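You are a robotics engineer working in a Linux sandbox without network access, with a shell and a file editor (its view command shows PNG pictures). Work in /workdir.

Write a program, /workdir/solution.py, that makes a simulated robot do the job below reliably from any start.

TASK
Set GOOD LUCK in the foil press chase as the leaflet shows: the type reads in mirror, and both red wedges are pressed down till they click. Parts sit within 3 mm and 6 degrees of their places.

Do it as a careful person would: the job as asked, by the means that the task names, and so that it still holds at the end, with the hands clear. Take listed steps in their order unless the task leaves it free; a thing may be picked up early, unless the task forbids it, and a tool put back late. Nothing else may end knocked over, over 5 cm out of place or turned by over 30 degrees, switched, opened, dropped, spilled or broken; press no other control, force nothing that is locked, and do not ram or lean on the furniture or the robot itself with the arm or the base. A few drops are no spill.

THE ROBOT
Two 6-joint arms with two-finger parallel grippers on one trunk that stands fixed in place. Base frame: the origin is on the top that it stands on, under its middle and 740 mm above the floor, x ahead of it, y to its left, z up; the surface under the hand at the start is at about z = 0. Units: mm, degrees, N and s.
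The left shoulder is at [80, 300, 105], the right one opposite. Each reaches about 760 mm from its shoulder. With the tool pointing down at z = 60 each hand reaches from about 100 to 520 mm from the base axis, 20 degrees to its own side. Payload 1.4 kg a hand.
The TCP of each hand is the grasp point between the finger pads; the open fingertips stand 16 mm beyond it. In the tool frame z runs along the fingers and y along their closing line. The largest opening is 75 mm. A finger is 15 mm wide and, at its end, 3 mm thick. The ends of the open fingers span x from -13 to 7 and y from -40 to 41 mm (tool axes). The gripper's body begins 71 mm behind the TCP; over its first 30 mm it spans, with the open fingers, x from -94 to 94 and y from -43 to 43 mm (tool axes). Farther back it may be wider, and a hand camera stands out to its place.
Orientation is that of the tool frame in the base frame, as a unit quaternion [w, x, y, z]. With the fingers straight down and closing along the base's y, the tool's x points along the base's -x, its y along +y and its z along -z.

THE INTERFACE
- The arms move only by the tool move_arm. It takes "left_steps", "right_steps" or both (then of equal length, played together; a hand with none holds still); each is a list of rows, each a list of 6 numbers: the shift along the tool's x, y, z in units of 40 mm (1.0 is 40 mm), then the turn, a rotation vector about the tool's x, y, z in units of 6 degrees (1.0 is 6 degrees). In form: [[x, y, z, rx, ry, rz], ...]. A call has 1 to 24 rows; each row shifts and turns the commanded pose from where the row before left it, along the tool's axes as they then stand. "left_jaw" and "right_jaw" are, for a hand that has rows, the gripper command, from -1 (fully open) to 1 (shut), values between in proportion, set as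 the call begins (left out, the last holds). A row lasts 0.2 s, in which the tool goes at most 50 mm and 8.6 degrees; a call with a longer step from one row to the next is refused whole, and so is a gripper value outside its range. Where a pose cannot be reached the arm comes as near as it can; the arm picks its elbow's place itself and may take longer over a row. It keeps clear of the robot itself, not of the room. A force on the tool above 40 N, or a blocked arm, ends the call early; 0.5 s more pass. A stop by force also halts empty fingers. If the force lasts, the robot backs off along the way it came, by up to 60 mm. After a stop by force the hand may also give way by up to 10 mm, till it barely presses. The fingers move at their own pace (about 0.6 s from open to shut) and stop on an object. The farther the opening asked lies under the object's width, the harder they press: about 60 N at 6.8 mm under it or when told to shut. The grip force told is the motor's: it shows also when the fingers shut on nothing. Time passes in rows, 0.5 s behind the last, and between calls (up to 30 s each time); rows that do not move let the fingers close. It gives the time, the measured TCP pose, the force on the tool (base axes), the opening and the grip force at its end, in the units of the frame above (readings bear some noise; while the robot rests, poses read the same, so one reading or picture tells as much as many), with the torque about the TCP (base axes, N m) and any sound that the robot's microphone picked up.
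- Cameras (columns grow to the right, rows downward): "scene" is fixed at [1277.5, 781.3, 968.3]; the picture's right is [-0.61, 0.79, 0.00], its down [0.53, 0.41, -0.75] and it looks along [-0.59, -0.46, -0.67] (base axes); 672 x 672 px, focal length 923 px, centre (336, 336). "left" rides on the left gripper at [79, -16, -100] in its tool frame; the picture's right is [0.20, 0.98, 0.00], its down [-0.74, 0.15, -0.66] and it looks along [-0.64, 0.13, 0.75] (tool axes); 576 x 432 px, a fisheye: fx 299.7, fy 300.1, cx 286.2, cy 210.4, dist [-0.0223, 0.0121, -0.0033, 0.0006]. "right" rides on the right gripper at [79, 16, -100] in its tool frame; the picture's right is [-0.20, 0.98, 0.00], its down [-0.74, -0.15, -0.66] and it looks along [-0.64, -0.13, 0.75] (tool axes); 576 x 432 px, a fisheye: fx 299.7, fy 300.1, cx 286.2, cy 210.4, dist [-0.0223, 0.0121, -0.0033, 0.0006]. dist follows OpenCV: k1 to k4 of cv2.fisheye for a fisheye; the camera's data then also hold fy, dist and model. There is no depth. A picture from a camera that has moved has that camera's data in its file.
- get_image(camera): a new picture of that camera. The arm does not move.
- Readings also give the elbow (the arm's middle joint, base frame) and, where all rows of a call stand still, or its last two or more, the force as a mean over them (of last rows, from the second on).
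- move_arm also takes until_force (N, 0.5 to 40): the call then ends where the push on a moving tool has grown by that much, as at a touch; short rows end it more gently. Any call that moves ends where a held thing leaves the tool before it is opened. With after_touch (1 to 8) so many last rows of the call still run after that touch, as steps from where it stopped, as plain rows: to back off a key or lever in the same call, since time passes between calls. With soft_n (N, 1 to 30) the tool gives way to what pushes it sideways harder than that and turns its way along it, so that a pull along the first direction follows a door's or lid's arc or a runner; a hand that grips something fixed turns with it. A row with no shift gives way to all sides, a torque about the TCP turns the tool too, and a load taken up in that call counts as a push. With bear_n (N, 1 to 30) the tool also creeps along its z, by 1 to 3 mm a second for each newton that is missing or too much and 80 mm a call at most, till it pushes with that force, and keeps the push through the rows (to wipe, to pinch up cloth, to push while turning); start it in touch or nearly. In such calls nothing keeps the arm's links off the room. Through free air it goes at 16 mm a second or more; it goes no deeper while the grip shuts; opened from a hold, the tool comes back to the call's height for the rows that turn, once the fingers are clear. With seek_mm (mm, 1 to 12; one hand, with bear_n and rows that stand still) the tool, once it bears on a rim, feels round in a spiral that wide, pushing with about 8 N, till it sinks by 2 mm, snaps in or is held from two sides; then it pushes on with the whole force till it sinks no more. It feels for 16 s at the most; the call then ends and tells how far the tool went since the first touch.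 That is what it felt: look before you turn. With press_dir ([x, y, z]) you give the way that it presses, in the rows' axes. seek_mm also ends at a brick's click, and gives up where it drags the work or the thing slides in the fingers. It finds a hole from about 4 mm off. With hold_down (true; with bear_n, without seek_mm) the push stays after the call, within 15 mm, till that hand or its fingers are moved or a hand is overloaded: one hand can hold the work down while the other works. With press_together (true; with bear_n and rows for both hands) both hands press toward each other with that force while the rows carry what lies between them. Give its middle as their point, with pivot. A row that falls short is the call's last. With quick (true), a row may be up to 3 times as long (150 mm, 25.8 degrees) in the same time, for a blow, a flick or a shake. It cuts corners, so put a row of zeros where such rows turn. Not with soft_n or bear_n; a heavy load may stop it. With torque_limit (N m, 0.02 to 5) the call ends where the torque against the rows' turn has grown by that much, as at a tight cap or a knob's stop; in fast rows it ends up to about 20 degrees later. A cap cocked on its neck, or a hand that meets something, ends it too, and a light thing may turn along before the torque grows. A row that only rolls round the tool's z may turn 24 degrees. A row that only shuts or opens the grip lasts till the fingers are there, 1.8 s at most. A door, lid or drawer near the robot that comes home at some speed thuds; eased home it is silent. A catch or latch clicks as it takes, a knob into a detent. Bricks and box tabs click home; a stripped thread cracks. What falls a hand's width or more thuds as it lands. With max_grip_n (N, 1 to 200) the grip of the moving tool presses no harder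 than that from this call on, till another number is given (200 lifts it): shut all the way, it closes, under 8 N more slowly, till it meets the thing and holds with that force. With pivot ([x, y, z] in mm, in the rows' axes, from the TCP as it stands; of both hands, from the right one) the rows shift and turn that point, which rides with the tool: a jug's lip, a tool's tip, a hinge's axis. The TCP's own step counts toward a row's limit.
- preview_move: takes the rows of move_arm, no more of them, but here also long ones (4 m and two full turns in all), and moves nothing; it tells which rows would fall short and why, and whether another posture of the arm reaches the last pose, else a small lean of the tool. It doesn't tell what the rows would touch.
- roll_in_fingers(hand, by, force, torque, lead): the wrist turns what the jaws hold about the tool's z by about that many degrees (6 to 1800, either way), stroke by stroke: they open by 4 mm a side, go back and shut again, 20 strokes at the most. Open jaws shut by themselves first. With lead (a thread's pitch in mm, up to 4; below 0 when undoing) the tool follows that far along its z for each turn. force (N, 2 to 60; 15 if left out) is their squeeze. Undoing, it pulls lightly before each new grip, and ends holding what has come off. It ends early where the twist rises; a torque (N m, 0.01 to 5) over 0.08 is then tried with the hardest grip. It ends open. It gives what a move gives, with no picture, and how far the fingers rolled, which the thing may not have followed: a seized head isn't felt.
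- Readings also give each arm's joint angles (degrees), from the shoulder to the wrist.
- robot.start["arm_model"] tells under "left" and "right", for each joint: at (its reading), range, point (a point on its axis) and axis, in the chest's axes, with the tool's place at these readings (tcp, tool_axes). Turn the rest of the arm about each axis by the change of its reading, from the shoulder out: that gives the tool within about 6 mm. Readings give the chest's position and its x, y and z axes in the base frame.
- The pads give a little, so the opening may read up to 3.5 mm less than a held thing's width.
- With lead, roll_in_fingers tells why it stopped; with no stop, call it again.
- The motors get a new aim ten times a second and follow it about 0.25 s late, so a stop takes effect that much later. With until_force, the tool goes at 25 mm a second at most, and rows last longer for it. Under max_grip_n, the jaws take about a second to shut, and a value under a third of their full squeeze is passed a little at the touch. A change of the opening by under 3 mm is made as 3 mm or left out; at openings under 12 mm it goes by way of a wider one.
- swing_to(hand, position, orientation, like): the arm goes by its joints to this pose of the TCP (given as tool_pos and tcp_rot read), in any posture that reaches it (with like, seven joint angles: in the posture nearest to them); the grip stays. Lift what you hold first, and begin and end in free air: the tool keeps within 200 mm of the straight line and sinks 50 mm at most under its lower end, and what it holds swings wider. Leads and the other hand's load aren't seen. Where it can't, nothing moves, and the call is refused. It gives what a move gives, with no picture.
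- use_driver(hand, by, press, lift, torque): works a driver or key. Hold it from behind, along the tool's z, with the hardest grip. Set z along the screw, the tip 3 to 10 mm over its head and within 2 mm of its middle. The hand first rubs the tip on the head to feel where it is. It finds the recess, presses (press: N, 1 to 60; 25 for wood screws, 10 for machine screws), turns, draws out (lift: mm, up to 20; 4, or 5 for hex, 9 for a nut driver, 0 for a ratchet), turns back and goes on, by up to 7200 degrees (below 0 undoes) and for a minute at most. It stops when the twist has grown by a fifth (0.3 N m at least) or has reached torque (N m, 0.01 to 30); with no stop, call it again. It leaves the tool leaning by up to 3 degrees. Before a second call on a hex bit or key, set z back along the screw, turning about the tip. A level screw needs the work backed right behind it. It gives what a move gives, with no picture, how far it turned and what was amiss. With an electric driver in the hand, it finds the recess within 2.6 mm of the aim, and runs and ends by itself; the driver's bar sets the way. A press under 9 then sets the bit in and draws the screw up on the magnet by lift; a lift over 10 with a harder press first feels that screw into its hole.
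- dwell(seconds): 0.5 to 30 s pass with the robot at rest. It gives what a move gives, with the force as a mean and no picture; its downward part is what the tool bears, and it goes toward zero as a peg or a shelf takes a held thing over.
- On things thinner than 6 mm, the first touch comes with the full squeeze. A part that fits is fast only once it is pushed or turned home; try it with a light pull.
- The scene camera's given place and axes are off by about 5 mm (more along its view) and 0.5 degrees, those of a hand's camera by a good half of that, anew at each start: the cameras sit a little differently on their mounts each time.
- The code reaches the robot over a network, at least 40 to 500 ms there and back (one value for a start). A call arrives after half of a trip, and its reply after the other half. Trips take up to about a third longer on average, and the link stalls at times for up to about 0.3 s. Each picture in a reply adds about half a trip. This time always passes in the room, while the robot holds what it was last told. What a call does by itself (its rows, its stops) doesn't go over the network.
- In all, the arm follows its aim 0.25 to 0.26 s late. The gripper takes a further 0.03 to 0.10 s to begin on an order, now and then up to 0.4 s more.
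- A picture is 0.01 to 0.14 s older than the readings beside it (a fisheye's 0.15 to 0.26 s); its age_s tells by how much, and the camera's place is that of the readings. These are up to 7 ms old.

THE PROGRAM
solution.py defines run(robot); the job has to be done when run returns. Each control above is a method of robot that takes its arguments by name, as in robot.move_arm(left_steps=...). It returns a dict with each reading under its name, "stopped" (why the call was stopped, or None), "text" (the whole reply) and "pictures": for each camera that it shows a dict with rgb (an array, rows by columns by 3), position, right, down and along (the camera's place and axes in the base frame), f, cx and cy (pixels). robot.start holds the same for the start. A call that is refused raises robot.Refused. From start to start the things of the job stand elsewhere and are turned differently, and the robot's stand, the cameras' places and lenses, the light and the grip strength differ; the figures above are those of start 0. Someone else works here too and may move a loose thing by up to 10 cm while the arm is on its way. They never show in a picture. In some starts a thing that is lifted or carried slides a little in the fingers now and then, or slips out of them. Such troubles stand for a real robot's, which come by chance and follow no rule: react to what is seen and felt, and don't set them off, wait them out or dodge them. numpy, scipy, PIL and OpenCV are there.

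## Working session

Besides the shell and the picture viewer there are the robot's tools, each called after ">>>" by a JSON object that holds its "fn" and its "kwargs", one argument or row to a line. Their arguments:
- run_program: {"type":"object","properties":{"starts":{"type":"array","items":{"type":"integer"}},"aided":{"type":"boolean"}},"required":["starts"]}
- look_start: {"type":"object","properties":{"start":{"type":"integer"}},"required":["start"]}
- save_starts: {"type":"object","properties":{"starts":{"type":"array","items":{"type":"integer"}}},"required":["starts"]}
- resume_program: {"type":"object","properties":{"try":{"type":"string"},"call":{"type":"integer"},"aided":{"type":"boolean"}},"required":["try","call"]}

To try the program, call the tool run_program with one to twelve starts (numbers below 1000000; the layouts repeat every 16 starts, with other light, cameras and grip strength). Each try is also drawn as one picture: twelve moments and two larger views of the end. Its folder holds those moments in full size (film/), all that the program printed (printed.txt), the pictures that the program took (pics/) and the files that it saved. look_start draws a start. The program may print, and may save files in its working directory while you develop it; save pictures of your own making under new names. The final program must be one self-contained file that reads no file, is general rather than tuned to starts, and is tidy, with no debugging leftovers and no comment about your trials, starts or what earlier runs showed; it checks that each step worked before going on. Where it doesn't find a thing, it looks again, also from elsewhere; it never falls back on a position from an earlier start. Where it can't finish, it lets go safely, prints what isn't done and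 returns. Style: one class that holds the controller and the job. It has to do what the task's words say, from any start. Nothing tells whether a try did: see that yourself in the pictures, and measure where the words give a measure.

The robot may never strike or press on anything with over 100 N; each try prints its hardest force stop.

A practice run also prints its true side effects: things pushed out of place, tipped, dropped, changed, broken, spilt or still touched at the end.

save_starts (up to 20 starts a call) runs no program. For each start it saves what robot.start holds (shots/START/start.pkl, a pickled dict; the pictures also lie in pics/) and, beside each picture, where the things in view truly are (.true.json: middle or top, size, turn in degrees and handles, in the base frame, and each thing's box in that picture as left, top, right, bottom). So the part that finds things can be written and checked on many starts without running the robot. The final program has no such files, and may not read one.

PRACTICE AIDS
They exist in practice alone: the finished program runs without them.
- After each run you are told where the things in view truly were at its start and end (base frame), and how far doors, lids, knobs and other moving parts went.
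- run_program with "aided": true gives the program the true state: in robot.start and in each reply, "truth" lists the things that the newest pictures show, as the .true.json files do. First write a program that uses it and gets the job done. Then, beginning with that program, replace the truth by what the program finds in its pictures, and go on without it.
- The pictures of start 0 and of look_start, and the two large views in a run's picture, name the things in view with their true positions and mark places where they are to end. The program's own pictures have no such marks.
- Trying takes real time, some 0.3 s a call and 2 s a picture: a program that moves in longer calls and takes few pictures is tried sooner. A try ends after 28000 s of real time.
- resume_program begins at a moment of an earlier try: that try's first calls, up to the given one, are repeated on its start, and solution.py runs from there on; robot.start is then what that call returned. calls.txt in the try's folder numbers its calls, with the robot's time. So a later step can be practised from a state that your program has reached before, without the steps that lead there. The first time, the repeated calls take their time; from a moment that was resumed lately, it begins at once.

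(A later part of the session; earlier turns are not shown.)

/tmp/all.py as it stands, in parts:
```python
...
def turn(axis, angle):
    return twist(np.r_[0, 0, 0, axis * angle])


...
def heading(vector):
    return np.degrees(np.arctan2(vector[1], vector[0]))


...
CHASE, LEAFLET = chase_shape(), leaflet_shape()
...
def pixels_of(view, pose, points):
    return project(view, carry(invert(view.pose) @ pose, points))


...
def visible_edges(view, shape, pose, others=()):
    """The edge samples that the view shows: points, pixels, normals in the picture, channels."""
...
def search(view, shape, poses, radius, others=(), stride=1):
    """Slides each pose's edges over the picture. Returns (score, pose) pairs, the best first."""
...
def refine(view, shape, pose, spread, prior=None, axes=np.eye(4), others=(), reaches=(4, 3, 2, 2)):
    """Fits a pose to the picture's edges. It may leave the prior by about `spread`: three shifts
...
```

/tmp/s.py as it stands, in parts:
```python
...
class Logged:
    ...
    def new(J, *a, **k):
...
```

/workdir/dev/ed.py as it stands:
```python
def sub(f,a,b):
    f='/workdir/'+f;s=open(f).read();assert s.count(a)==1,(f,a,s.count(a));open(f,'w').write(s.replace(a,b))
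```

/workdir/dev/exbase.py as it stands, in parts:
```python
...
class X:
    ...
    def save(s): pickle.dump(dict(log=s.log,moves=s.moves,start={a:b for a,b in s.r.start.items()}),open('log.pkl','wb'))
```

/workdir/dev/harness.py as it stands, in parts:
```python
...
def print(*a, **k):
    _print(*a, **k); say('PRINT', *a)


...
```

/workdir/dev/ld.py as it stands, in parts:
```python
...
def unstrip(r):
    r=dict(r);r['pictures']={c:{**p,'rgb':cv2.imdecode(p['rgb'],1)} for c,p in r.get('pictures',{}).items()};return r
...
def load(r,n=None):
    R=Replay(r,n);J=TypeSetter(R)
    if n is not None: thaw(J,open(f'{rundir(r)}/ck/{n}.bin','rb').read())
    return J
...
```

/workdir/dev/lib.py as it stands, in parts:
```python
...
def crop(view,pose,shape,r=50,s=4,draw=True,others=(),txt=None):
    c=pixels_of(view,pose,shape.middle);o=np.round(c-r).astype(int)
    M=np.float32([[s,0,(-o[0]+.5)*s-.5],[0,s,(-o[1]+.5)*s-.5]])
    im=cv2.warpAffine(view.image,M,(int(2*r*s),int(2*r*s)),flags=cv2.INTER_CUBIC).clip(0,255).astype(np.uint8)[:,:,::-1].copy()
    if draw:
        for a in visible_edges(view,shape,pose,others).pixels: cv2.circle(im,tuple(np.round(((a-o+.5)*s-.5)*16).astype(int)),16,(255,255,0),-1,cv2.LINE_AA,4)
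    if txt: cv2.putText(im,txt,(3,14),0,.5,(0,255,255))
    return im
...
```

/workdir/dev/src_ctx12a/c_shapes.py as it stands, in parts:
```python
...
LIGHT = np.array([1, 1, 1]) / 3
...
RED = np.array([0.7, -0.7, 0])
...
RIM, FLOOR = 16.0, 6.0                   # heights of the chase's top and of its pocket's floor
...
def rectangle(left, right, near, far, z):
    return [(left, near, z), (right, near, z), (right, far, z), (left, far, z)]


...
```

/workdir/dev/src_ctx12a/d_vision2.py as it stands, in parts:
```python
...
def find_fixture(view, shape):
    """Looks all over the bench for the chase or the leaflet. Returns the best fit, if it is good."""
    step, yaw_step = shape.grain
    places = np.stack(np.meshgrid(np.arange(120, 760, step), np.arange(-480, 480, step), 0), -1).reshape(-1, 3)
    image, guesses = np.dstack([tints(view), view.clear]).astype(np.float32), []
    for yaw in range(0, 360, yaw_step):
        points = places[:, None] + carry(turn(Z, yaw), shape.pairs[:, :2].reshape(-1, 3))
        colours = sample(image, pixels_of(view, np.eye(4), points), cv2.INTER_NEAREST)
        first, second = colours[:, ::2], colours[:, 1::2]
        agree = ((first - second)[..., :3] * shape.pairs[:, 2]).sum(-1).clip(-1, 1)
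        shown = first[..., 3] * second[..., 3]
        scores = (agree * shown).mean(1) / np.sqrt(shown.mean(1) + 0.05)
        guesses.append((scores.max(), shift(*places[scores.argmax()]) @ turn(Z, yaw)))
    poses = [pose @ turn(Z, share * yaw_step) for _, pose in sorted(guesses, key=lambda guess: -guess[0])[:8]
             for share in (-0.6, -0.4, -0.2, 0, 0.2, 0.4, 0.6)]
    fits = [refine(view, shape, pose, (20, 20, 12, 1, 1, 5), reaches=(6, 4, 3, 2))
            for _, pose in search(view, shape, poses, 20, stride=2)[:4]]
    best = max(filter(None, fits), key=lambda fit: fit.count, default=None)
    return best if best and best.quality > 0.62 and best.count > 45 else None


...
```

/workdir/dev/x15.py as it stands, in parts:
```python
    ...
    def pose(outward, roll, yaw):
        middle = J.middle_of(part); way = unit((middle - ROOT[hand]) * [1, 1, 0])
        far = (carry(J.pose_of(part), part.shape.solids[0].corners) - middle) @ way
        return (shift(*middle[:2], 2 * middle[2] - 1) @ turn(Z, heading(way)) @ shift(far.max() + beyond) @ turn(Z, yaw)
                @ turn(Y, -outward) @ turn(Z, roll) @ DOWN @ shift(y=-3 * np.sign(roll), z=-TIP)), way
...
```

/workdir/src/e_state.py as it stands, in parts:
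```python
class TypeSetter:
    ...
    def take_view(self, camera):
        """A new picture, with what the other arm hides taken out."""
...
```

```bash
cd /workdir && cat dev/py; cat dev/v.py | head -30; grep -n "CHASE\|LABEL\|POCKET\|RIM\b\|FLOOR" src/c_shapes.py | head -20; sed -n '/^def chase_shape/,/^def leaflet/p' src/c_shapes.py | head -70; python - <<'E'
from PIL import Image
import glob
a=Image.open('runs/057_start220/pics/003_scene.png').convert('RGB')
ps=sorted(glob.glob('runs/057_start220/pics/*.png'),key=lambda p:int(p.split('/')[-1].split('_')[0]))
print(len(ps),ps[-3:],ps[4:12])
s=Image.new('RGB',(1728,864))
s.paste(a.crop((150,300,380,470)).resize((576,432),Image.LANCZOS),(0,0))
for i,p in enumerate([ps[6],ps[7],ps[8],ps[9],ps[-2]]):
    s.paste(Image.open(p).convert('RGB'),(((i+1)%3)*576,((i+1)//3)*432))
s.save('dev/m0.png')
E
```

```text
#!/bin/bash
# runs a script with ld.py loaded, output capped
f=$1; shift; (echo "exec(open('/workdir/dev/ld.py').read())"; cat $f) > /tmp/_run_$$.py
python /tmp/_run_$$.py "$@" > /tmp/_out_$$.txt 2> /tmp/_err_$$.txt; cut -c1-${W:-200} /tmp/_out_$$.txt | ${T:-head} -n ${N:-60}; tail -n 6 /tmp/_err_$$.txt | cut -c1-200; rm -f /tmp/_run_$$.py /tmp/_out_$$.txt /tmp/_err_$$.txt
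import sys,glob,cv2
sys.path.insert(0,'/workdir/dev')
from mont import mont
d=sorted(glob.glob(f'/workdir/runs/{sys.argv[1]}*'))[-1];ims=[]
for a in sys.argv[2:]:
    n,*c=a.split(':');im=cv2.imread(f'{d}/dbg/{int(n):04d}.jpg')
    if c:
        x,y,r=map(int,c[0].split(',')) if c[0] else (576,380,260)
        im=cv2.resize(im[max(0,y-r):y+r,max(0,x-r):x+r],(640,640),interpolation=cv2.INTER_CUBIC);cv2.putText(im,n,(3,22),0,.8,(0,255,255),2)
    elif len(sys.argv)>3: im=cv2.resize(im,None,fx=.6,fy=.6,interpolation=cv2.INTER_AREA)
    ims.append(im)
cv2.imwrite('/workdir/dev/m0.png',mont(ims,min(len(ims),2 if len(ims)<5 else 3)))
12:RIM, FLOOR = 16.0, 6.0                   # heights of the chase's top and of its pocket's floor
13:OUTER, POCKET, NOTCH = (82.5, 54.0), (58.3, 35.0), (64.7, 9.2)       # half sizes
130:    (ox, oy), (px, py), (nx, ny) = OUTER, POCKET, NOTCH
132:    pocket = [(x, y, RIM) for x, y in half + [(-x, -y) for x, y in half]][::-1]
133:    rows = decal(rectangle(-35, 35, -50, -38.8, RIM + 0.2), LIGHT)
135:        rows += decal([(-73.9, y - 6.1, RIM + 0.2), (-62.8, y, RIM + 0.2), (-73.9, y + 6.1, RIM + 0.2)], RED)
136:    for corners, outline in ((rectangle(-ox, ox, -oy, oy, RIM), RED), (pocket, LIGHT)):
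139:    solids = [box(-ox, ox, -oy, oy, 0, FLOOR - 2)]
141:        solids += [box(-ox, ox, side * py, side * oy, 0, RIM), box(side * nx, side * ox, -oy, oy, 0, RIM),
142:                   box(side * px, side * ox, ny, oy, 0, RIM), box(side * px, side * ox, -ny, -oy, 0, RIM),
144:    pairs = [((x, y * (oy - 9), RIM), (x, y * (oy + 16), 8), 8 * RED) for x in range(-72, 73, 24) for y in (1, -1)]
145:    pairs += [((x * (ox - 10), y, RIM), (x * (ox + 16), y, 8), 8 * RED) for y in (-44, -26, 26, 44) for x in (1, -1)]
146:    pairs += [((x, -44.5, RIM), (x, 44.5, RIM), 2.5 * LIGHT) for x in range(-27, 28, 9)]
147:    return Record(edges=np.array(rows, float), solids=solids, middle=RIM * Z, kind="chase", pairs=np.array(pairs),
194:CHASE, LEAFLET = chase_shape(), leaflet_shape()
195:LABEL = [box(-35, 35, -50, -38.8, RIM - 0.1, RIM + 0.2)]
364:    places = [("bar", shift(z=FLOOR))] + [("spacer", shift(POCKET[0] - 6, y, FLOOR)) for y in (ROW, -ROW)]
366:        end = POCKET[0] - 12
368:            places.append((name, shift(end - TYPE[name][0] / 2, y, FLOOR)))
370:    return places + [("wedge", shift(7.3 - POCKET[0], y, FLOOR)) for y in (ROW, -ROW)]
def chase_shape():
    """The chase with its label and marks. Its pairs are two points and the colour step between them."""
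    (ox, oy), (px, py), (nx, ny) = OUTER, POCKET, NOTCH
    half = [(px, -py), (px, -ny), (nx, -ny), (nx, ny), (px, ny), (px, py)]
    pocket = [(x, y, RIM) for x, y in half + [(-x, -y) for x, y in half]][::-1]
    rows = decal(rectangle(-35, 35, -50, -38.8, RIM + 0.2), LIGHT)
    for y in (ROW, -ROW):
        rows += decal([(-73.9, y - 6.1, RIM + 0.2), (-62.8, y, RIM + 0.2), (-73.9, y + 6.1, RIM + 0.2)], RED)
    for corners, outline in ((rectangle(-ox, ox, -oy, oy, RIM), RED), (pocket, LIGHT)):
        for start, end in ring(np.array(corners)):
            rows += edge(start, end, Z, np.cross(unit(end - start), Z), outline, LIGHT, spacing=3)
    solids = [box(-ox, ox, -oy, oy, 0, FLOOR - 2)]
    for side in (1, -1):
        solids += [box(-ox, ox, side * py, side * oy, 0, RIM), box(side * nx, side * ox, -oy, oy, 0, RIM),
                   box(side * px, side * ox, ny, oy, 0, RIM), box(side * px, side * ox, -ny, -oy, 0, RIM),
                   box(side * ox, side * 106, -12, 12, 0, 7)]
    pairs = [((x, y * (oy - 9), RIM), (x, y * (oy + 16), 8), 8 * RED) for x in range(-72, 73, 24) for y in (1, -1)]
    pairs += [((x * (ox - 10), y, RIM), (x * (ox + 16), y, 8), 8 * RED) for y in (-44, -26, 26, 44) for x in (1, -1)]
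    pairs += [((x, -44.5, RIM), (x, 44.5, RIM), 2.5 * LIGHT) for x in range(-27, 28, 9)]
    return Record(edges=np.array(rows, float), solids=solids, middle=RIM * Z, kind="chase", pairs=np.array(pairs),
                  grain=(9, 10))


def leaflet_shape():
689 ['runs/057_start220/pics/2387_right.png', 'runs/057_start220/pics/2389_right.png', 'runs/057_start220/pics/2392_left.png'] ['runs/057_start220/pics/002_right.png', 'runs/057_start220/pics/003_scene.png', 'runs/057_start220/pics/007_left.png', 'runs/057_start220/pics/011_left.png', 'runs/057_start220/pics/015_left.png', 'runs/057_start220/pics/018_left.png', 'runs/057_start220/pics/021_left.png', 'runs/057_start220/pics/028_right.png']
```

View /workdir/dev/m0.png

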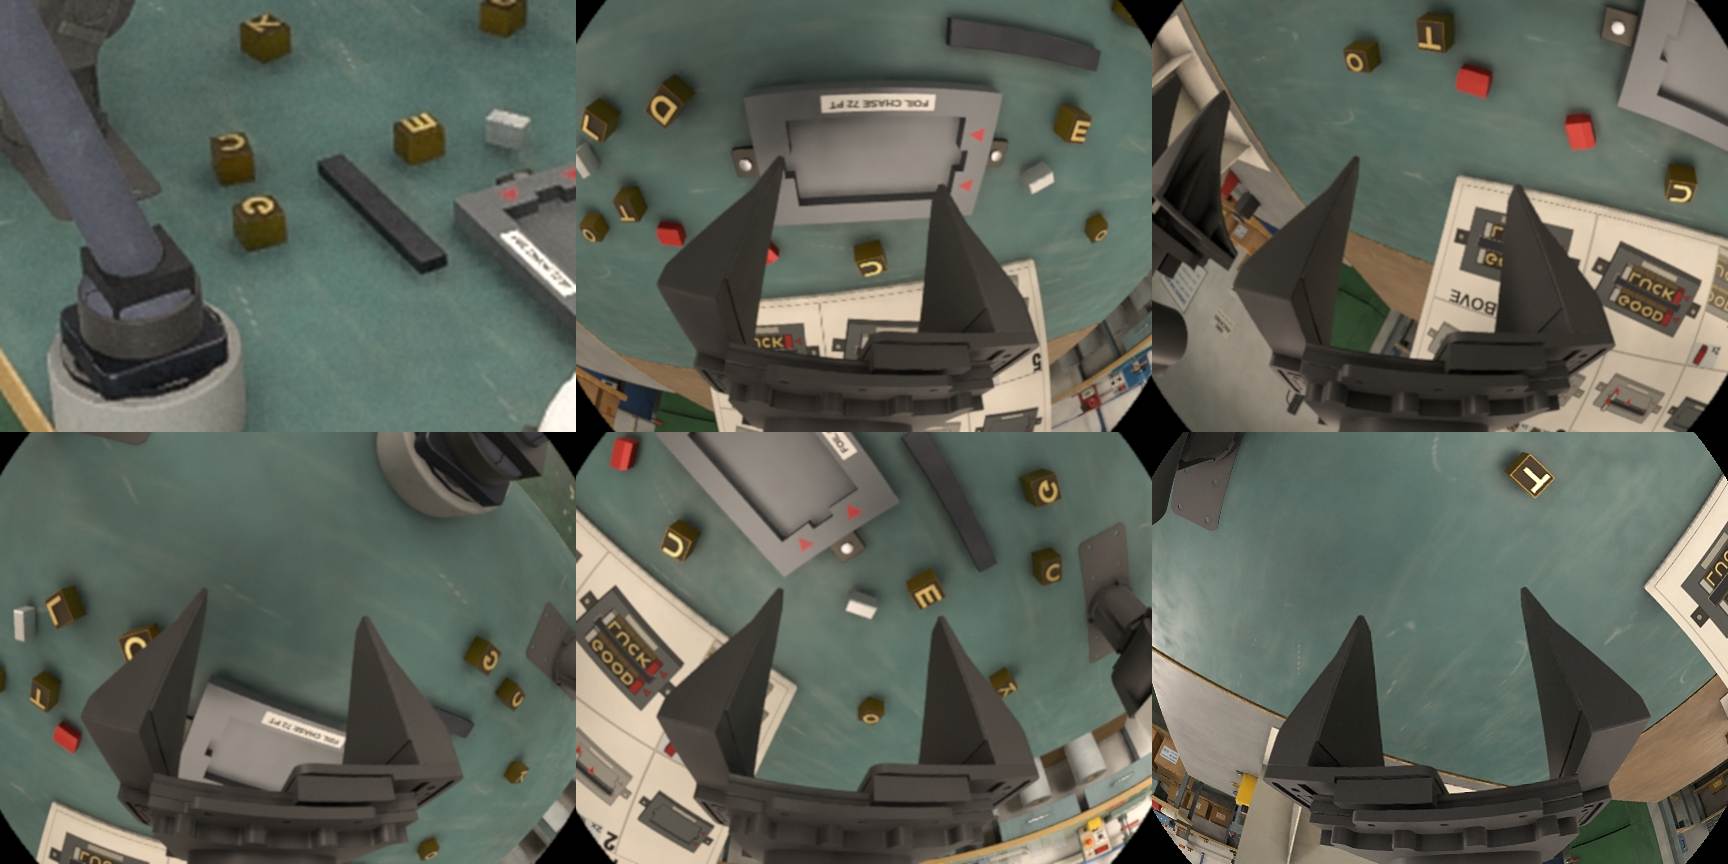

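```bash
cd /workdir && cat src/d_vision.py
```

```text
# ---------------------------------------------------------------- pictures


def make_view(picture):
    """A picture with its lens, and the camera's pose as it was read."""
    pose = shift(*picture["position"])
    pose[:3, :3] = Rotation.from_matrix(np.c_[picture["right"], picture["down"], picture["along"]]).as_matrix()
    view = Record(image=picture["rgb"].astype(np.float32), pose=pose, bend=picture.get("dist"), blockers=[],
                  focal=np.array([picture["f"], picture.get("fy", picture["f"])]),
                  centre=np.array([picture["cx"], picture["cy"]]) - 0.5)
    view.clear = np.zeros(view.image.shape[:2], np.uint8)
    view.clear[2:-2, 2:-2] = 1
    if view.bend is not None:
        rows, columns = np.indices(view.clear.shape)
        view.clear[np.hypot(columns - view.centre[0], rows - view.centre[1]) > 1.02 * view.focal[0]] = 0
    return view


def project(view, points):
    """The pixels of points that are given in the camera's frame."""
    if view.bend is None:
        return points[..., :2] / np.maximum(points[..., 2:], 1) * view.focal + view.centre
    radius = np.hypot(points[..., 0], points[..., 1]) + 1e-9
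    angle = np.arctan2(radius, points[..., 2])
    bent = angle * np.polyval(np.r_[view.bend[::-1], 1], np.minimum(angle, 1.5) ** 2)
    return points[..., :2] * (bent / radius)[..., None] * view.focal + view.centre


def sight_lines(view, pixels):
    """The directions, in the camera's frame, in which pixels look."""
    flat = (np.asarray(pixels, float) - view.centre) / view.focal
    if view.bend is None:
        return unit(np.concatenate([flat, np.ones_like(flat[..., :1])], -1))
    bent = angle = np.linalg.norm(flat, axis=-1, keepdims=True)
    for _ in range(4):
        angle = bent / np.polyval(np.r_[view.bend[::-1], 1], angle ** 2)
    return np.concatenate([unit(flat) * np.sin(angle), np.cos(angle)], -1)


def pixels_of(view, pose, points):
    return project(view, carry(invert(view.pose) @ pose, points))


def ground_point(view, pixel, height):
    way = view.pose[:3, :3] @ sight_lines(view, pixel)
    return view.pose[:3, 3] + way * (height - view.pose[2, 3]) / min(way[2], -1e-3)


def sample(image, pixels, mode=cv2.INTER_CUBIC):
    grid = pixels.reshape(len(pixels), -1, 2).astype(np.float32)
    return cv2.remap(image, grid, None, mode).reshape(pixels.shape[:-1] + image.shape[2:])


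def silhouette(view, pose, solids, grow=0):
    """The mask of the pixels that solids cover."""
    mask = np.zeros(view.clear.shape, np.uint8)
    shares = np.linspace(0, 1, 7)[:, None, None, None]
    for body in solids:
        points = (shares * body.corners[:, None] + (1 - shares) * body.corners).reshape(-1, 3)
        points = carry(invert(view.pose) @ pose, points)
        pixels = project(view, points[points[:, 2] > 1]).clip(-3000, 3000)
        if len(pixels) > 2:
            cv2.fillConvexPoly(mask, cv2.convexHull(pixels.round().astype(np.int32)), 1)
    return cv2.dilate(mask, np.ones((2 * grow + 1,) * 2, np.uint8))


def is_hidden(eye, points, solids, margin):
    """Whether the lines from the eye to the points pass through solids grown by the margin."""
    hidden = np.zeros(len(points), bool)
    for body in solids:
        room = margin - body.planes[:, 3] - body.planes[:, :3] @ eye
        rate = (points - eye) @ body.planes[:, :3].T + 1e-9
        enter = np.where(rate < 0, room / rate, 0).max(1)
        hidden |= np.maximum(enter, 0) < np.minimum(np.where(rate > 0, room / rate, 1).min(1), 1)
    return hidden


def is_shaded(view, pose, shape, depth=90):
    """Whether a part is close under the camera's own gripper."""
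    x, y, z = carry(invert(view.blockers[-1][0]) @ pose, shape.middle)
    return np.bool(view.bend is not None and -90 < x < 25 and abs(y) < 45 and z < depth)


def visible_edges(view, shape, pose, others=()):
    """The edge samples that the view shows: points, pixels, normals in the picture, channels."""
    rows = shape.edges if is_upright(pose) else getattr(shape, "toppled", shape.edges)
    points, ways, left, right, outline, crease = rows.transpose(1, 0, 2)
    eye = carry(invert(pose), view.pose[:3, 3])
    sight = unit(eye - points)
    on_left, on_right = (left * sight).sum(1), (right * sight).sum(1)
    both = np.minimum(on_left, on_right) > 0.1
    single = on_left * on_right < 0
    channels = crease * both[:, None] + outline * (single * np.sign(on_left))[:, None]
    if shape.kind == "spacer":           # its top is bright unless it mirrors the gripper; its sides barely show
        top = 1.0 * (left @ pose[2, :3] > 0.7) - (right @ pose[2, :3] > 0.7)
        channels = np.where(((top != 0) & (both | ~is_shaded(view, pose, shape)))[:, None], top[:, None] * LIGHT,
                            channels * is_shaded(view, pose, shape))
    shown = channels.any(1)
    if shape.kind == "chase":
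        shown &= ~is_hidden(eye, points, shape.solids, -0.05)
    for other_pose, solids in list(others) + ([] if shape.kind == "fingers" else view.blockers):
        back = invert(other_pose)
        shown &= ~is_hidden(carry(back, view.pose[:3, 3]), carry(back @ pose, points), solids, 0.7)
    pixels = pixels_of(view, pose, points)
    shown &= sample(view.clear, pixels[None], cv2.INTER_NEAREST)[0] > 0
    along = unit(pixels_of(view, pose, points + 0.3 * ways) - pixels)[shown]
    return Record(points=points[shown], pixels=pixels[shown], normals=along[:, ::-1] * [1, -1],
                  channels=channels[shown], either=np.abs(channels[shown, 0]) == ANY[0],
                  share=shown.sum() / max(1, channels.any(1).sum()))


def contrast(edges, across):
    """How well colour steps (edge, ..., colour) across the edges agree with their channels."""
    step = np.einsum("e...c,ec->e...", across, edges.channels.astype(np.float32))
    step[edges.either] = np.sqrt(np.square(across[edges.either]).mean(-1))
    return step


def search(view, shape, poses, radius, others=(), stride=1):
    """Slides each pose's edges over the picture. Returns (score, pose) pairs, the best first."""
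    if not hasattr(view, "slope"):
        smooth = cv2.GaussianBlur(view.image, (0, 0), 1.0)
        view.slope = [cv2.Sobel(smooth, -1, *order) / 4 * view.clear[..., None] for order in ((1, 0), (0, 1))]
    steps = np.arange(-(radius // stride), radius // stride + 1) * stride
    offsets = np.stack(np.meshgrid(steps, steps), -1).reshape(-1, 2)
    found = []
    for pose in poses:
        edges = visible_edges(view, shape, pose, others)
        if len(edges.points) < 8:
            continue
        spots = edges.pixels[:, None] + offsets
        by_x, by_y = (sample(slope, spots, cv2.INTER_LINEAR) for slope in view.slope)
        x, y = edges.normals.T[..., None, None].astype(np.float32)
        step, skew = contrast(edges, by_x * x + by_y * y), contrast(edges, by_x * y - by_y * x) ** 2
        votes = (step * np.abs(step) - skew * edges.either[:, None]) / (step ** 2 + skew + 25)
        scores = votes.sum(0) / (len(step) + 10)
        middle = carry(pose, shape.middle)
        pixel = pixels_of(view, pose, shape.middle) + offsets[scores.argmax()]
        if shape.kind == "fingers" or middle[2] > 14 and shape.kind != "chase" or view.pose[2, 3] < 80:
            eye = view.pose[:3, 3]
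            moved = eye + view.pose[:3, :3] @ sight_lines(view, pixel) * np.linalg.norm(middle - eye)
        else:
            moved = ground_point(view, pixel, middle[2])
        found.append((scores.max(), shift(*moved - middle) @ pose))
    return sorted(found, key=lambda hit: -hit[0])


def find_edges(view, edges, reach):
    """Looks across each edge sample for its step. Returns the offsets and whether there is one."""
    steps = np.arange(-reach - 1, reach + 1.01, 0.5)
    along = edges.normals[:, ::-1] * [-1, 1]
    spots = (edges.pixels[:, None, None] + edges.normals[:, None, None] * steps[:, None, None]
             + along[:, None, None] * np.array([-1.5, -0.5, 0.5, 1.5])[:, None])
    profile = sample(view.image, spots).mean(2)
    rise = contrast(edges, profile[:, 2:] - profile[:, :-2])
    before, here, after = rise[:, :-2], rise[:, 1:-1], rise[:, 2:]
    worth = here * np.exp(-(steps[2:-2] / reach) ** 2) * (here >= np.maximum(before, after))
    best = np.arange(len(rise)), worth.argmax(1)
    fine = (before - after)[best] / (2 * (before - 2 * here + after)[best] - 1e-9)
    offsets = steps[2:-2][best[1]] + 0.5 * fine.clip(-1, 1)
    inside = sample(view.clear, (edges.pixels + edges.normals * offsets[:, None])[None], cv2.INTER_NEAREST)[0] > 0
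    return offsets, (worth.max(1) > 3) & inside


def refine(view, shape, pose, spread, prior=None, axes=np.eye(4), others=(), reaches=(4, 3, 2, 2)):
    """Fits a pose to the picture's edges. It may leave the prior by about `spread`: three shifts
    along the given axes and three turns round them, through the shape's middle."""
    prior = pose if prior is None else prior
    pivot = shift(*carry(prior, shape.middle) - axes[:3, 3]) @ axes
    back = invert(pivot) @ prior
    state = untwist(invert(pivot) @ pose @ invert(back))
    firmness = np.diag(1 / np.square(spread))
    for reach in reaches:
        edges = visible_edges(view, shape, pose, others)
        if len(edges.points) < 8:
            return None
        offsets, seen = find_edges(view, edges, reach)

        def misses(at):
            return ((pixels_of(view, pivot @ twist(at) @ back, edges.points) - edges.pixels)
                    * edges.normals).sum(1) - offsets

        for _ in range(3):
            miss, jacobian = slopes(misses, state)
            weights = seen / (1 + (miss / (reach / 5)) ** 2) / 0.7 ** 2
            normal = jacobian.T @ (jacobian * weights[:, None]) + firmness
            state = state - np.linalg.solve(normal, jacobian.T @ (weights * miss) + firmness @ state)
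        pose = pivot @ twist(state) @ back
    agree = seen & (np.abs(misses(state)) < 0.7)
    return Record(pose=pose, covariance=np.linalg.inv(normal), quality=agree.mean(), count=agree.sum(),
                  share=edges.share)
```

```bash
cd /workdir && cat dev/ld.py | head -60; cat runs/057_start220/pics/003_scene.json | head -c 600; echo; ls shots | wc -l; ls -d runs/*/ | wc -l; ls runs/*/pics/000_scene.png | wc -l; sed -n '/^def decal/,/^def rect/p;/^def edge/,/^def /p' src/c_shapes.py | head -50; sed -n 1,30p src/c_shapes.py
```

```text
import sys,glob,pickle,time
sys.path.insert(0,'/workdir/dev')
from mont import mont
open('/tmp/all.py','w').write(''.join(open(f).read() for f in sorted(glob.glob('/workdir/src/[a-z]_*.py'))));exec(compile(open('/tmp/all.py').read(),'/tmp/all.py','exec'))
_src=dict(globals())
exec(compile(open('/workdir/dev/harness.py').read(),'/workdir/dev/harness.py','exec'))
TRACE_FILE='/dev/stdout';DBG='/tmp/dbg'
print=_print
def say(*a,**k): print(*a)
def checkpoint(J): pass
def rundir(r): return sorted(glob.glob(f'/workdir/runs/{r}*'))[-1]
def unstrip(r):
    r=dict(r);r['pictures']={c:{**p,'rgb':cv2.imdecode(p['rgb'],1)} for c,p in r.get('pictures',{}).items()};return r
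class Replay:
    class Refused(Exception): pass
    def __init__(s,r,n=None):
        s.log=pickle.load(open(rundir(r)+'/log.pkl','rb'));s.start=unstrip(s.log[0][2])
        cks=[int(f.split('/')[-1][:-4]) for f in glob.glob(rundir(r)+'/ck/*.bin')]
        src=open(rundir(r)+'/solution.py').read()
        s.base=int(src.split('STATE_CALL=')[-1]) if 'STATE_CALL=' in src else 0
        s.n=s.base if n is None else n
    def at(s,n): return s.log[n-s.base]
    def __getattr__(s,name):
        def call(**k):
            s.n+=1;nm,kk,r=s.at(s.n)
            assert nm==name,(s.n,nm,name)
            return unstrip(r)
        return call
def load(r,n=None):
    R=Replay(r,n);J=TypeSetter(R)
    if n is not None: thaw(J,open(f'{rundir(r)}/ck/{n}.bin','rb').read())
    return J
def goto(J,n):
    """takes the readings of the last move before call n"""
    k=n-1
    while J.robot.at(k)[0] in ('get_image','preview_move'): k-=1
    J.take_reply(J.robot.at(k)[2]);J.robot.n=n-1
    for h in SIDE: J.jaw[h]=J.reply[h+'_opening']

def looks(r):
    """yields (n, J, hand, args) with J as it was before each look"""
    global SAVE_LOOKS
    SAVE_LOOKS=False
    R=Replay(r);J=TypeSetter(R)
    for n,(blob,hand,a) in pickle.load(open(rundir(r)+'/looks.pkl','rb')).items():
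        thaw(J,blob);R.n=n-1;R.log[n-R.base]
        yield n,J,hand,[(J.parts[x[0]] if x else None) if isinstance(x,list) else x for x in a]
{"position": [-323.1, -909.2, 747.1], "right": [0.8696, -0.4938, 0.0], "down": [-0.2435, -0.4288, -0.87], "along": [0.4296, 0.7565, -0.4931], "f": 899.5, "cx": 336.0, "cy": 336.0, "age_s": 0.124}
16
213
92
def edge(start, end, left, right, outline=NONE, crease=NONE, spacing=2.5, margin=1.2, most=99):
    """Samples of an edge. Each row: point, direction, the normals of the faces to its left and
    right, and the channel in which it shows with one of them in sight and with both."""
    start, end = np.array(start, float), np.array(end, float)
    length = np.linalg.norm(end - start)
    count = int(np.clip(round((length - 2 * margin) / spacing), 1, most))
    way = (end - start) / length
    spots = margin + (np.arange(count) + 0.5) / count * (length - 2 * margin)
    return [(start + spot * way, way, left, right, outline, crease) for spot in spots]


def ring(corners):
def decal(corners, channel):
    """The edge samples round a flat patch."""
    return [row for start, end in ring(corners) for row in edge(start, end, Z, Z, crease=channel)]


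def solid(corners):
    """A convex body: its corners, and the planes that bound it."""
    corners = np.array(corners, float)
    return Record(corners=corners, planes=np.unique(ConvexHull(corners).equations.round(6), axis=0))


def box(left, right, near, far, bottom, top):
    return solid(rectangle(left, right, near, far, bottom) + rectangle(left, right, near, far, top))


def part_shape(kind, levels, outline, crease=NONE, extra=(), spacing=2.5):
    """A convex part from its level sections (width, depth, height), the lowest first."""
    rings = np.array([rectangle(-width / 2, width / 2, -depth / 2, depth / 2, z) for width, depth, z in levels])
    sides = unit(np.cross(np.roll(rings[1:], -1, 1) - rings[1:], rings[1:] - rings[:-1]))
    faces, rows = [[-Z] * 4, *sides, [Z] * 4], list(extra)
    for i, k in product(range(len(rings)), range(4)):
        lines = [(rings[i, k], rings[i, (k + 1) % 4], faces[i + 1][k], faces[i][k])]
        lines += [(rings[i - 1, k], rings[i, k], faces[i][k - 1], faces[i][k])] * (i > 0)
        for line in lines:
            rows += edge(*line, outline, crease, spacing, most=16)
    corners = rings.reshape(-1, 3)
    size = np.ptp(corners, axis=0)
    return Record(edges=np.array(rows, float), toppled=np.array(rows, float), solids=[solid(corners)], size=size,
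                  middle=size[2] / 2 * Z, kind=kind)


def block(width, depth, height):
    """The level sections of a plain block."""
    return [(width, depth, 0), (width, depth, height)]


def stroke_distance(points, strokes):
    """How far points lie from the middle lines of a letter; the lines end square."""

# ---------------------------------------------------------------- shapes

# Colour channels; an edge is brighter in its channel on its left.
LIGHT = np.array([1, 1, 1]) / 3
WARM = np.array([0.7, 0, -0.7])
RED = np.array([0.7, -0.7, 0])
NONE = np.zeros(3)
ANY = np.full(3, 9.0)                    # stands for a step of any colour
GOLD = np.array([1, 0, -0.6])

RIM, FLOOR = 16.0, 6.0                   # heights of the chase's top and of its pocket's floor
OUTER, POCKET, NOTCH = (82.5, 54.0), (58.3, 35.0), (64.7, 9.2)       # half sizes
ROW = 22.0                               # a row's distance from the chase's middle
DEPTH = 25.0                             # of every part, across its row
BRASS, BODY, FACE = 20.6, 21.8, 23.0     # heights of a type block's brass, of its shoulder and of its letter
STROKE = 3.6


def arc(x, y, half_width, half_height, start, end):
    angles = np.radians(np.linspace(start, end, int(abs(end - start) / 15) + 1))
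    return list(np.c_[x + half_width * np.cos(angles), y + half_height * np.sin(angles)])


# Each type block's width, and the middle lines of its mirrored letter.
TYPE = {
    "G": (21.7, [arc(0, 0, 7.35, 6.95, 132, -180), [(-9, -0.6), (-0.7, -0.6)]]),
    "O": (22.6, [arc(0, 0, 7.55, 7, 0, 360)]),
    "D": (20.6, [[(8.8, 7)] + arc(0.4, 0, 7, 7, 90, 270) + [(8.8, -7)], [(7, 8.8), (7, -8.8)]]),
    "L": (19.5, [[(6.1, 8.8), (6.1, -8.8)], [(7.9, -7), (-7.7, -7)]]),
```

>>> {"fn": "save_starts", "kwargs": {
  "starts": [220,1000,1001,1002,1003,1004,1005,1006,1007,1008,1009,1010,1011,1012,1013,1014,1015,1020,1036,1052]
}}

```text
shots/220: start.pkl, pics/000_scene.true.json, pics/000_right.true.json, pics/000_left.true.json
shots/1000: start.pkl, pics/000_scene.true.json, pics/000_right.true.json, pics/000_left.true.json
shots/1001: start.pkl, pics/000_scene.true.json, pics/000_right.true.json, pics/000_left.true.json
shots/1002: start.pkl, pics/000_scene.true.json, pics/000_right.true.json, pics/000_left.true.json
shots/1003: start.pkl, pics/000_scene.true.json, pics/000_right.true.json, pics/000_left.true.json
shots/1004: start.pkl, pics/000_scene.true.json, pics/000_right.true.json, pics/000_left.true.json
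shots/1005: start.pkl, pics/000_scene.true.json, pics/000_right.true.json, pics/000_left.true.json
shots/1006: start.pkl, pics/000_scene.true.json, pics/000_right.true.json, pics/000_left.true.json
shots/1007: start.pkl, pics/000_scene.true.json, pics/000_right.true.json, pics/000_left.true.json
shots/1008: start.pkl, pics/000_scene.true.json, pics/000_right.true.json, pics/000_left.true.json
shots/1009: start.pkl, pics/000_scene.true.json, pics/000_right.true.json, pics/000_left.true.json
shots/1010: start.pkl, pics/000_scene.true.json, pics/000_right.true.json, pics/000_left.true.json
start 1011: the simulator could not run this start; take another
shots/1012: start.pkl, pics/000_scene.true.json, pics/000_right.true.json, pics/000_left.true.json
shots/1013: start.pkl, pics/000_scene.true.json, pics/000_right.true.json, pics/000_left.true.json
shots/1014: start.pkl, pics/000_scene.true.json, pics/000_right.true.json, pics/000_left.true.json
shots/1015: start.pkl, pics/000_scene.true.json, pics/000_right.true.json, pics/000_left.true.json
shots/1020: start.pkl, pics/000_scene.true.json, pics/000_right.true.json, pics/000_left.true.json
shots/1036: start.pkl, pics/000_scene.true.json, pics/000_right.true.json, pics/000_left.true.json
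shots/1052: start.pkl, pics/000_scene.true.json, pics/000_right.true.json, pics/000_left.true.json
```

```bash
cd /workdir && cat > dev/fx1.py <<'E'
import json,os
from PIL import Image
class Fake:
    class Refused(Exception): pass
    def __init__(s,start,pics=None): s.start=start;s.pics=pics or start['pictures']
    def get_image(s,camera): return {'pictures':{camera:s.pics[camera]}}
def pic(path):
    d=json.load(open(path[:-4]+'.json'));d['rgb']=np.array(Image.open(path).convert('RGB'));return d
st=pickle.load(open('shots/220/start.pkl','rb'))
J=_src['TypeSetter'](Fake(st,{'scene':pic('runs/057_start220/pics/003_scene.png')}))
view=J.take_view('scene')
fit=_src['find_fixture'](view,CHASE)
print('found',fit.pose[:3,3].round(1),heading(fit.pose[:3,0]).round(1),fit.quality,fit.count,fit.share)
for a in (0,180):
    p=fit.pose@turn(Z,a)
    f=refine(view,CHASE,p,(20,20,12,1,1,5),reaches=(6,4,3,2))
    print(a,f.pose[:3,3].round(1),heading(f.pose[:3,0]).round(1),f.quality,f.count,f.share,search(view,CHASE,[f.pose],0)[0][0])
im=view.image.copy();im[view.clear==0]*=0.5
for p in visible_edges(view,CHASE,fit.pose).pixels: im[int(p[1]+.5),int(p[0]+.5)]=(255,255,0)
c=pixels_of(view,fit.pose,np.zeros(3)).astype(int)
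cv2.imwrite('dev/m0.png',cv2.resize(im[c[1]-70:c[1]+70,c[0]-90:c[0]+90,::-1].astype(np.uint8),None,fx=4,fy=4,interpolation=cv2.INTER_CUBIC))
E
dev/py dev/fx1.py
```

```text
found [290.6   7.4   9. ] 90.1 0.75 114 0.39378238341968913
0 [288.9   4.4  11. ] 90.3 0.743421052631579 113 0.39378238341968913 0.8137196
180 [287.7   2.5  12.7] -89.7 0.8109243697478992 193 0.616580310880829 0.84384745
```

View /workdir/dev/m0.png

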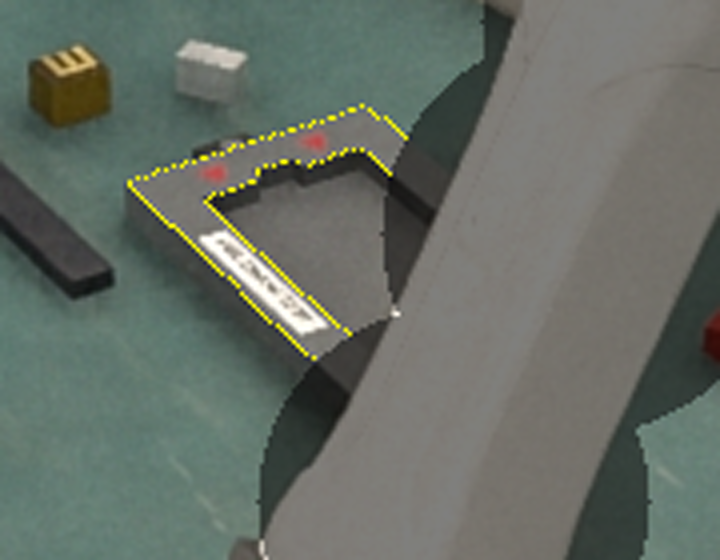

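```bash
cd /workdir && python - <<'E'
from PIL import Image, ImageDraw
import glob,json,numpy as np
ps=sorted(glob.glob('runs/057_start220/pics/*.png'),key=lambda p:int(p.split('/')[-1].split('_')[0]))
good=[]
for p in ps:
    if 'scene' in p: continue
    d=json.load(open(p[:-4]+'.json'))
    v=np.array([285,0,16.])-d['position'];r=np.linalg.norm(v)
    x,y,z=v@d['right'],v@d['down'],v@d['along']
    if r<300 and z/r>0.85 and y/r<0.05: good.append(p)
n=[int(p.split('/')[-1].split('_')[0]) for p in good]
print(len(good),n)
pick=[good[int(i)] for i in np.linspace(len(good)*0.25,len(good)-1,20)]
s=Image.new('RGB',(5*346,4*260))
for i,p in enumerate(pick):
    im=Image.open(p).convert('RGB').crop((90,0,490,300)).resize((346,260));ImageDraw.Draw(im).text((2,2),p.split('/')[-1],fill='yellow')
    s.paste(im,((i%5)*346,(i//5)*260))
s.save('dev/m0.png')
E
```

```text
191 [7, 51, 54, 70, 83, 85, 97, 120, 164, 170, 174, 180, 192, 199, 207, 213, 224, 248, 250, 252, 258, 268, 273, 278, 280, 283, 285, 291, 297, 313, 316, 322, 324, 326, 328, 333, 339, 355, 360, 364, 370, 376, 381, 385, 395, 402, 406, 413, 417, 427, 444, 449, 452, 458, 461, 469, 471, 497, 499, 510, 525, 527, 537, 541, 557, 559, 570, 573, 576, 590, 592, 604, 610, 644, 647, 655, 658, 660, 674, 753, 759, 789, 791, 805, 808, 810, 860, 862, 873, 876, 878, 920, 922, 933, 938, 943, 946, 949, 952, 956, 968, 990, 1051, 1103, 1142, 1146, 1148, 1151, 1155, 1157, 1168, 1183, 1219, 1224, 1227, 1229, 1231, 1237, 1242, 1248, 1293, 1301, 1312, 1405, 1411, 1422, 1443, 1445, 1447, 1452, 1458, 1503, 1508, 1513, 1519, 1533, 1536, 1539, 1557, 1560, 1578, 1581, 1650, 1652, 1661, 1663, 1669, 1686, 1706, 1723, 1729, 1733, 1738, 1750, 1758, 1760, 1762, 1769, 1787, 1794, 1797, 1800, 1805, 1822, 1824, 1835, 1853, 1855, 1858, 1861, 1866, 1868,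 1873, 1896, 1913, 1915, 1940, 1962, 1969, 1996, 2011, 2070, 2152, 2232, 2235, 2251, 2265, 2304, 2315, 2351, 2384]
```

View /workdir/dev/m0.png

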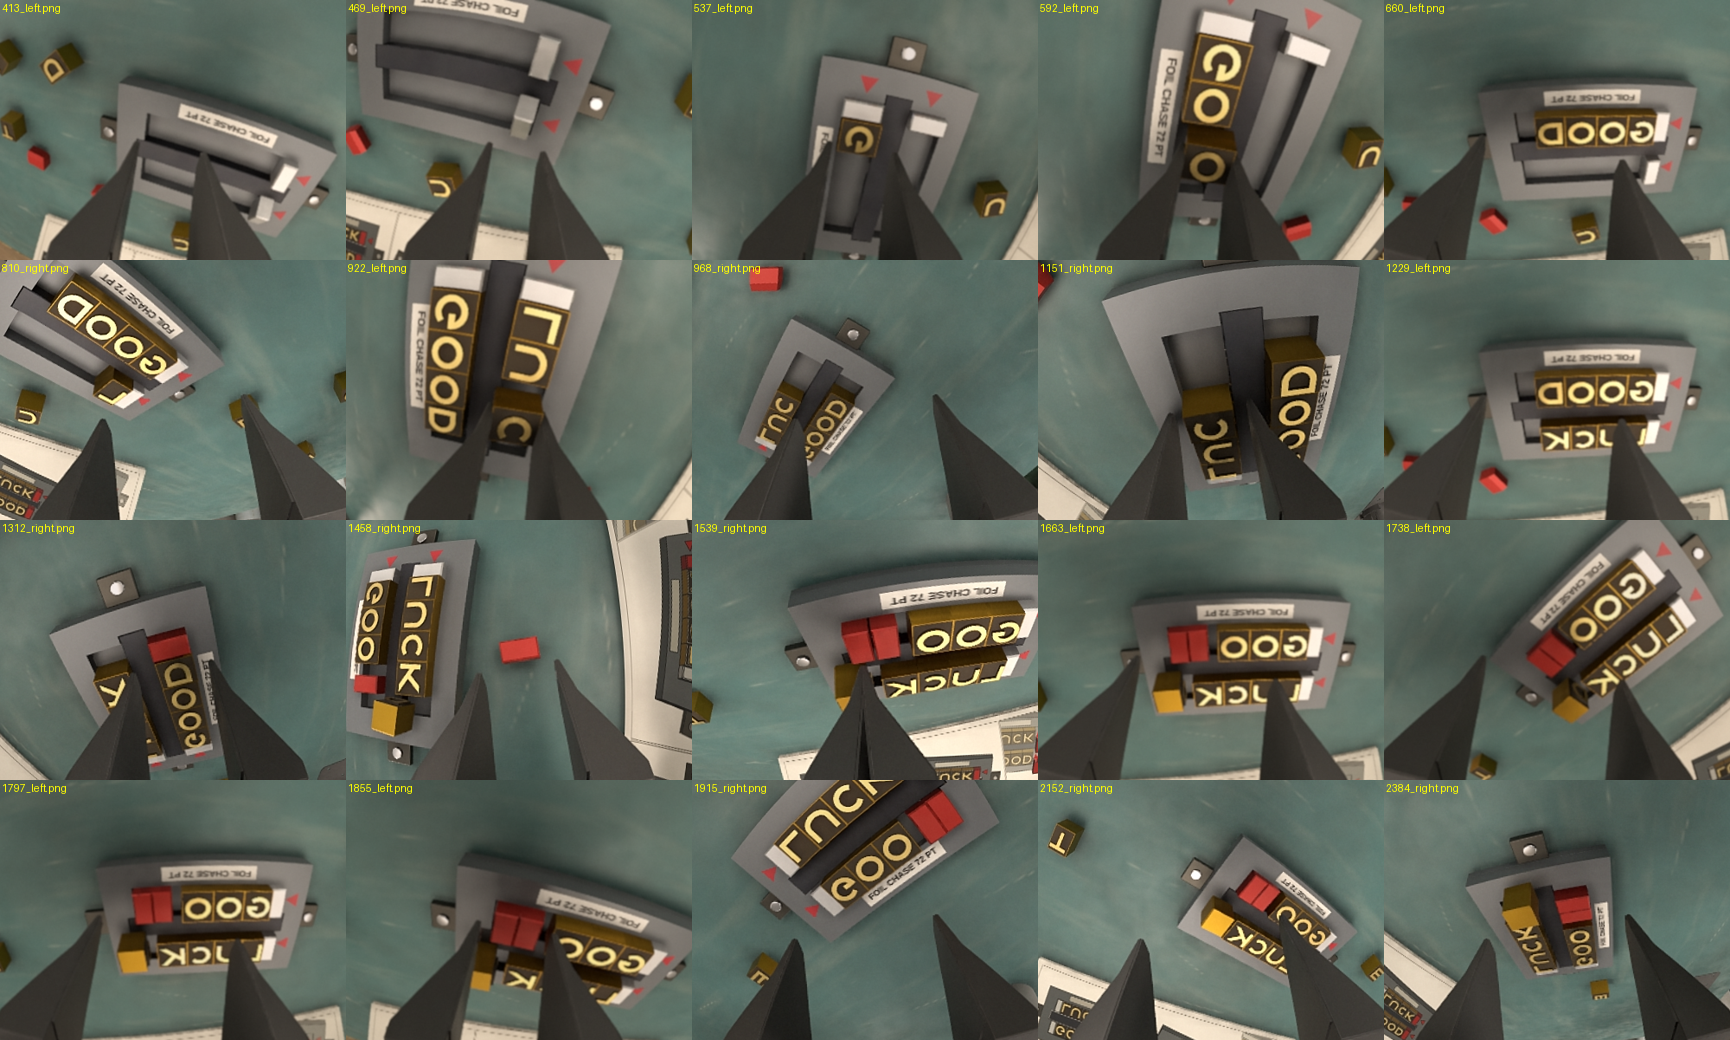

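```bash
cd /workdir && cp -r src dev/src_ctx13a && cat dev/ed.py && python - <<'E'
exec(open('dev/ed.py').read())
sub('src/c_shapes.py','''    for corners, outline in ((rectangle(-ox, ox, -oy, oy, RIM), RED), (pocket, LIGHT)):
''','''    marks = np.array(rows, float)
    for corners, outline in ((rectangle(-ox, ox, -oy, oy, RIM), RED), (pocket, LIGHT)):
''')
sub('src/c_shapes.py','''                  grain=(9, 10))
''','''                  grain=(9, 10), marks=Record(edges=marks, solids=solids, middle=RIM * Z, kind="chase"))
''')
sub('src/d_vision2.py','''    fits = [refine(view, shape, pose, (20, 20, 12, 1, 1, 5), reaches=(6, 4, 3, 2))
            for _, pose in search(view, shape, poses, 20, stride=2)[:4]]
    best = max(filter(None, fits), key=lambda fit: fit.count, default=None)
    return best if best and best.quality > 0.62 and best.count > 45 else None
''','''    fits = [refine(view, shape, pose @ turn(Z, yaw), (20, 20, 12, 1, 1, 5), reaches=(6, 4, 3, 2))
            for _, pose in search(view, shape, poses, 20, stride=2)[:4]
            for yaw in ((0, 180) if shape is CHASE else (0,))]
    return max((fit for fit in fits if fit and fit.quality > 0.62 and fit.count > 45),
               key=lambda fit: fit.count * fit.quality, default=None)


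def marks_favour(view, pose):
    """How much better the chase's label and arrows show for this pose than for the one half a turn from it."""
    scores = [max([score for score, _ in search(view, CHASE.marks, [pose @ turn(Z, yaw)], 1)] + [0])
              for yaw in (0, 180)]
    return scores[0] - scores[1]
''')
E
cat > dev/fx2.py <<'E'
import json,os,re
from PIL import Image
class Fake:
    class Refused(Exception): pass
    def __init__(s,start): s.start=start
    def get_image(s,camera): return {'pictures':{camera:s.start['pictures'][camera]}}
starts={}
for d in sorted(glob.glob('shots/*/start.pkl')): starts[int(d.split('/')[1])]=('s',d)
for d in sorted(glob.glob('runs/*/log.pkl')):
    m=re.search(r'start(\d+)',d)
    if m and 'STATE_CALL=' not in open(d.replace('log.pkl','solution.py')).read(): starts.setdefault(int(m[1]),('l',d))
part,parts=int(sys.argv[1]),2
done=pickle.load(open(f'/tmp/fx{part}.pkl','rb')) if len(sys.argv)>2 and os.path.exists(f'/tmp/fx{part}.pkl') else {}
S=_src
for s,(k,d) in sorted(starts.items()):
    if s%parts!=part or s in done: continue
    st=pickle.load(open(d,'rb'))
    if k=='l': st=unstrip(st[0][2])
    if 'scene' not in st.get('pictures',{}): continue
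    J=S['TypeSetter'](Fake(st));view=J.take_view('scene');out={}
    for shape in (S['CHASE'],S['LEAFLET']):
        allfits=[];old=S['refine']
        def spy(*a,**k):
            f=old(*a,**k);allfits.append(f);return f
        S['refine']=spy
        fit=S['find_fixture'](view,shape);S['refine']=old
        row=lambda f:f and (f.pose[0,3],f.pose[1,3],heading(f.pose[:3,0]),f.quality,f.count,f.share)
        out[shape.kind]=(row(fit),[row(f) for f in allfits])
    done[s]=out
pickle.dump(done,open(f'/tmp/fx{part}.pkl','wb'))
print(len(done))
E
export OMP_NUM_THREADS=1; time (dev/py dev/fx2.py 0 & dev/py dev/fx2.py 1; wait)
```

```text
def sub(f,a,b):
    f='/workdir/'+f;s=open(f).read();assert s.count(a)==1,(f,a,s.count(a));open(f,'w').write(s.replace(a,b))
37
43
real	2m1.621s
user	3m36.494s
sys	0m5.828s
```

```bash
cd /workdir && cat > dev/fx3.py <<'E'
import pickle,numpy as np
D={**pickle.load(open('/tmp/fx0.pkl','rb')),**pickle.load(open('/tmp/fx1.pkl','rb'))}
wrap=lambda a:(a+180)%360-180
for kind in ('chase','leaflet'):
    n=none=bad=0;margins=[]
    for L in range(16):
        rows={s:D[s][kind] for s in D if s%16==L}
        got=np.array([r[0][:3] for r in rows.values() if r[0]])
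        if not len(got): print(kind,'layout',L,'never',list(rows));continue
        d=np.linalg.norm(got[:,None,:2]-got[:,:2],axis=-1)+np.abs(wrap(got[:,None,2]-got[:,2]))
        ref=got[d.sum(1).argmin()]
        for s,(best,fits) in rows.items():
            n+=1
            ok=lambda f:np.hypot(f[0]-ref[0],f[1]-ref[1])<35 and abs(wrap(f[2]-ref[2]))<8
            if not best: none+=1;print(kind,s,'none',[np.round(f,2).tolist() for f in fits if f and ok(f)][:1]);continue
            if not ok(best): bad+=1;print(kind,s,'BAD',np.round(best,2),ref.round())
            wrong=[f for f in fits if f and not ok(f) and f[3]>0.62 and f[4]>45]
            if wrong: margins.append((round(max(f[3]*f[4] for f in wrong)/(best[3]*best[4]),2),s))
    print(kind,n,'none',none,'bad',bad,'closest wrong',sorted(margins)[::-1][:6])
print(D[220]['chase'][0])
E
python dev/fx3.py | cut -c1-200
```

```text
chase 99 none []
chase 163 none []
chase 179 none []
chase 102 none []
chase 182 none []
chase 1014 none []
chase 80 none 6 bad 0 closest wrong []
leaflet 80 none 0 bad 0 closest wrong []
(np.float64(287.74550985796935), np.float64(2.731596836547573), np.float64(-89.72537481441323), np.float64(0.8151260504201681), np.int64(194), np.float64(0.616580310880829))
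```

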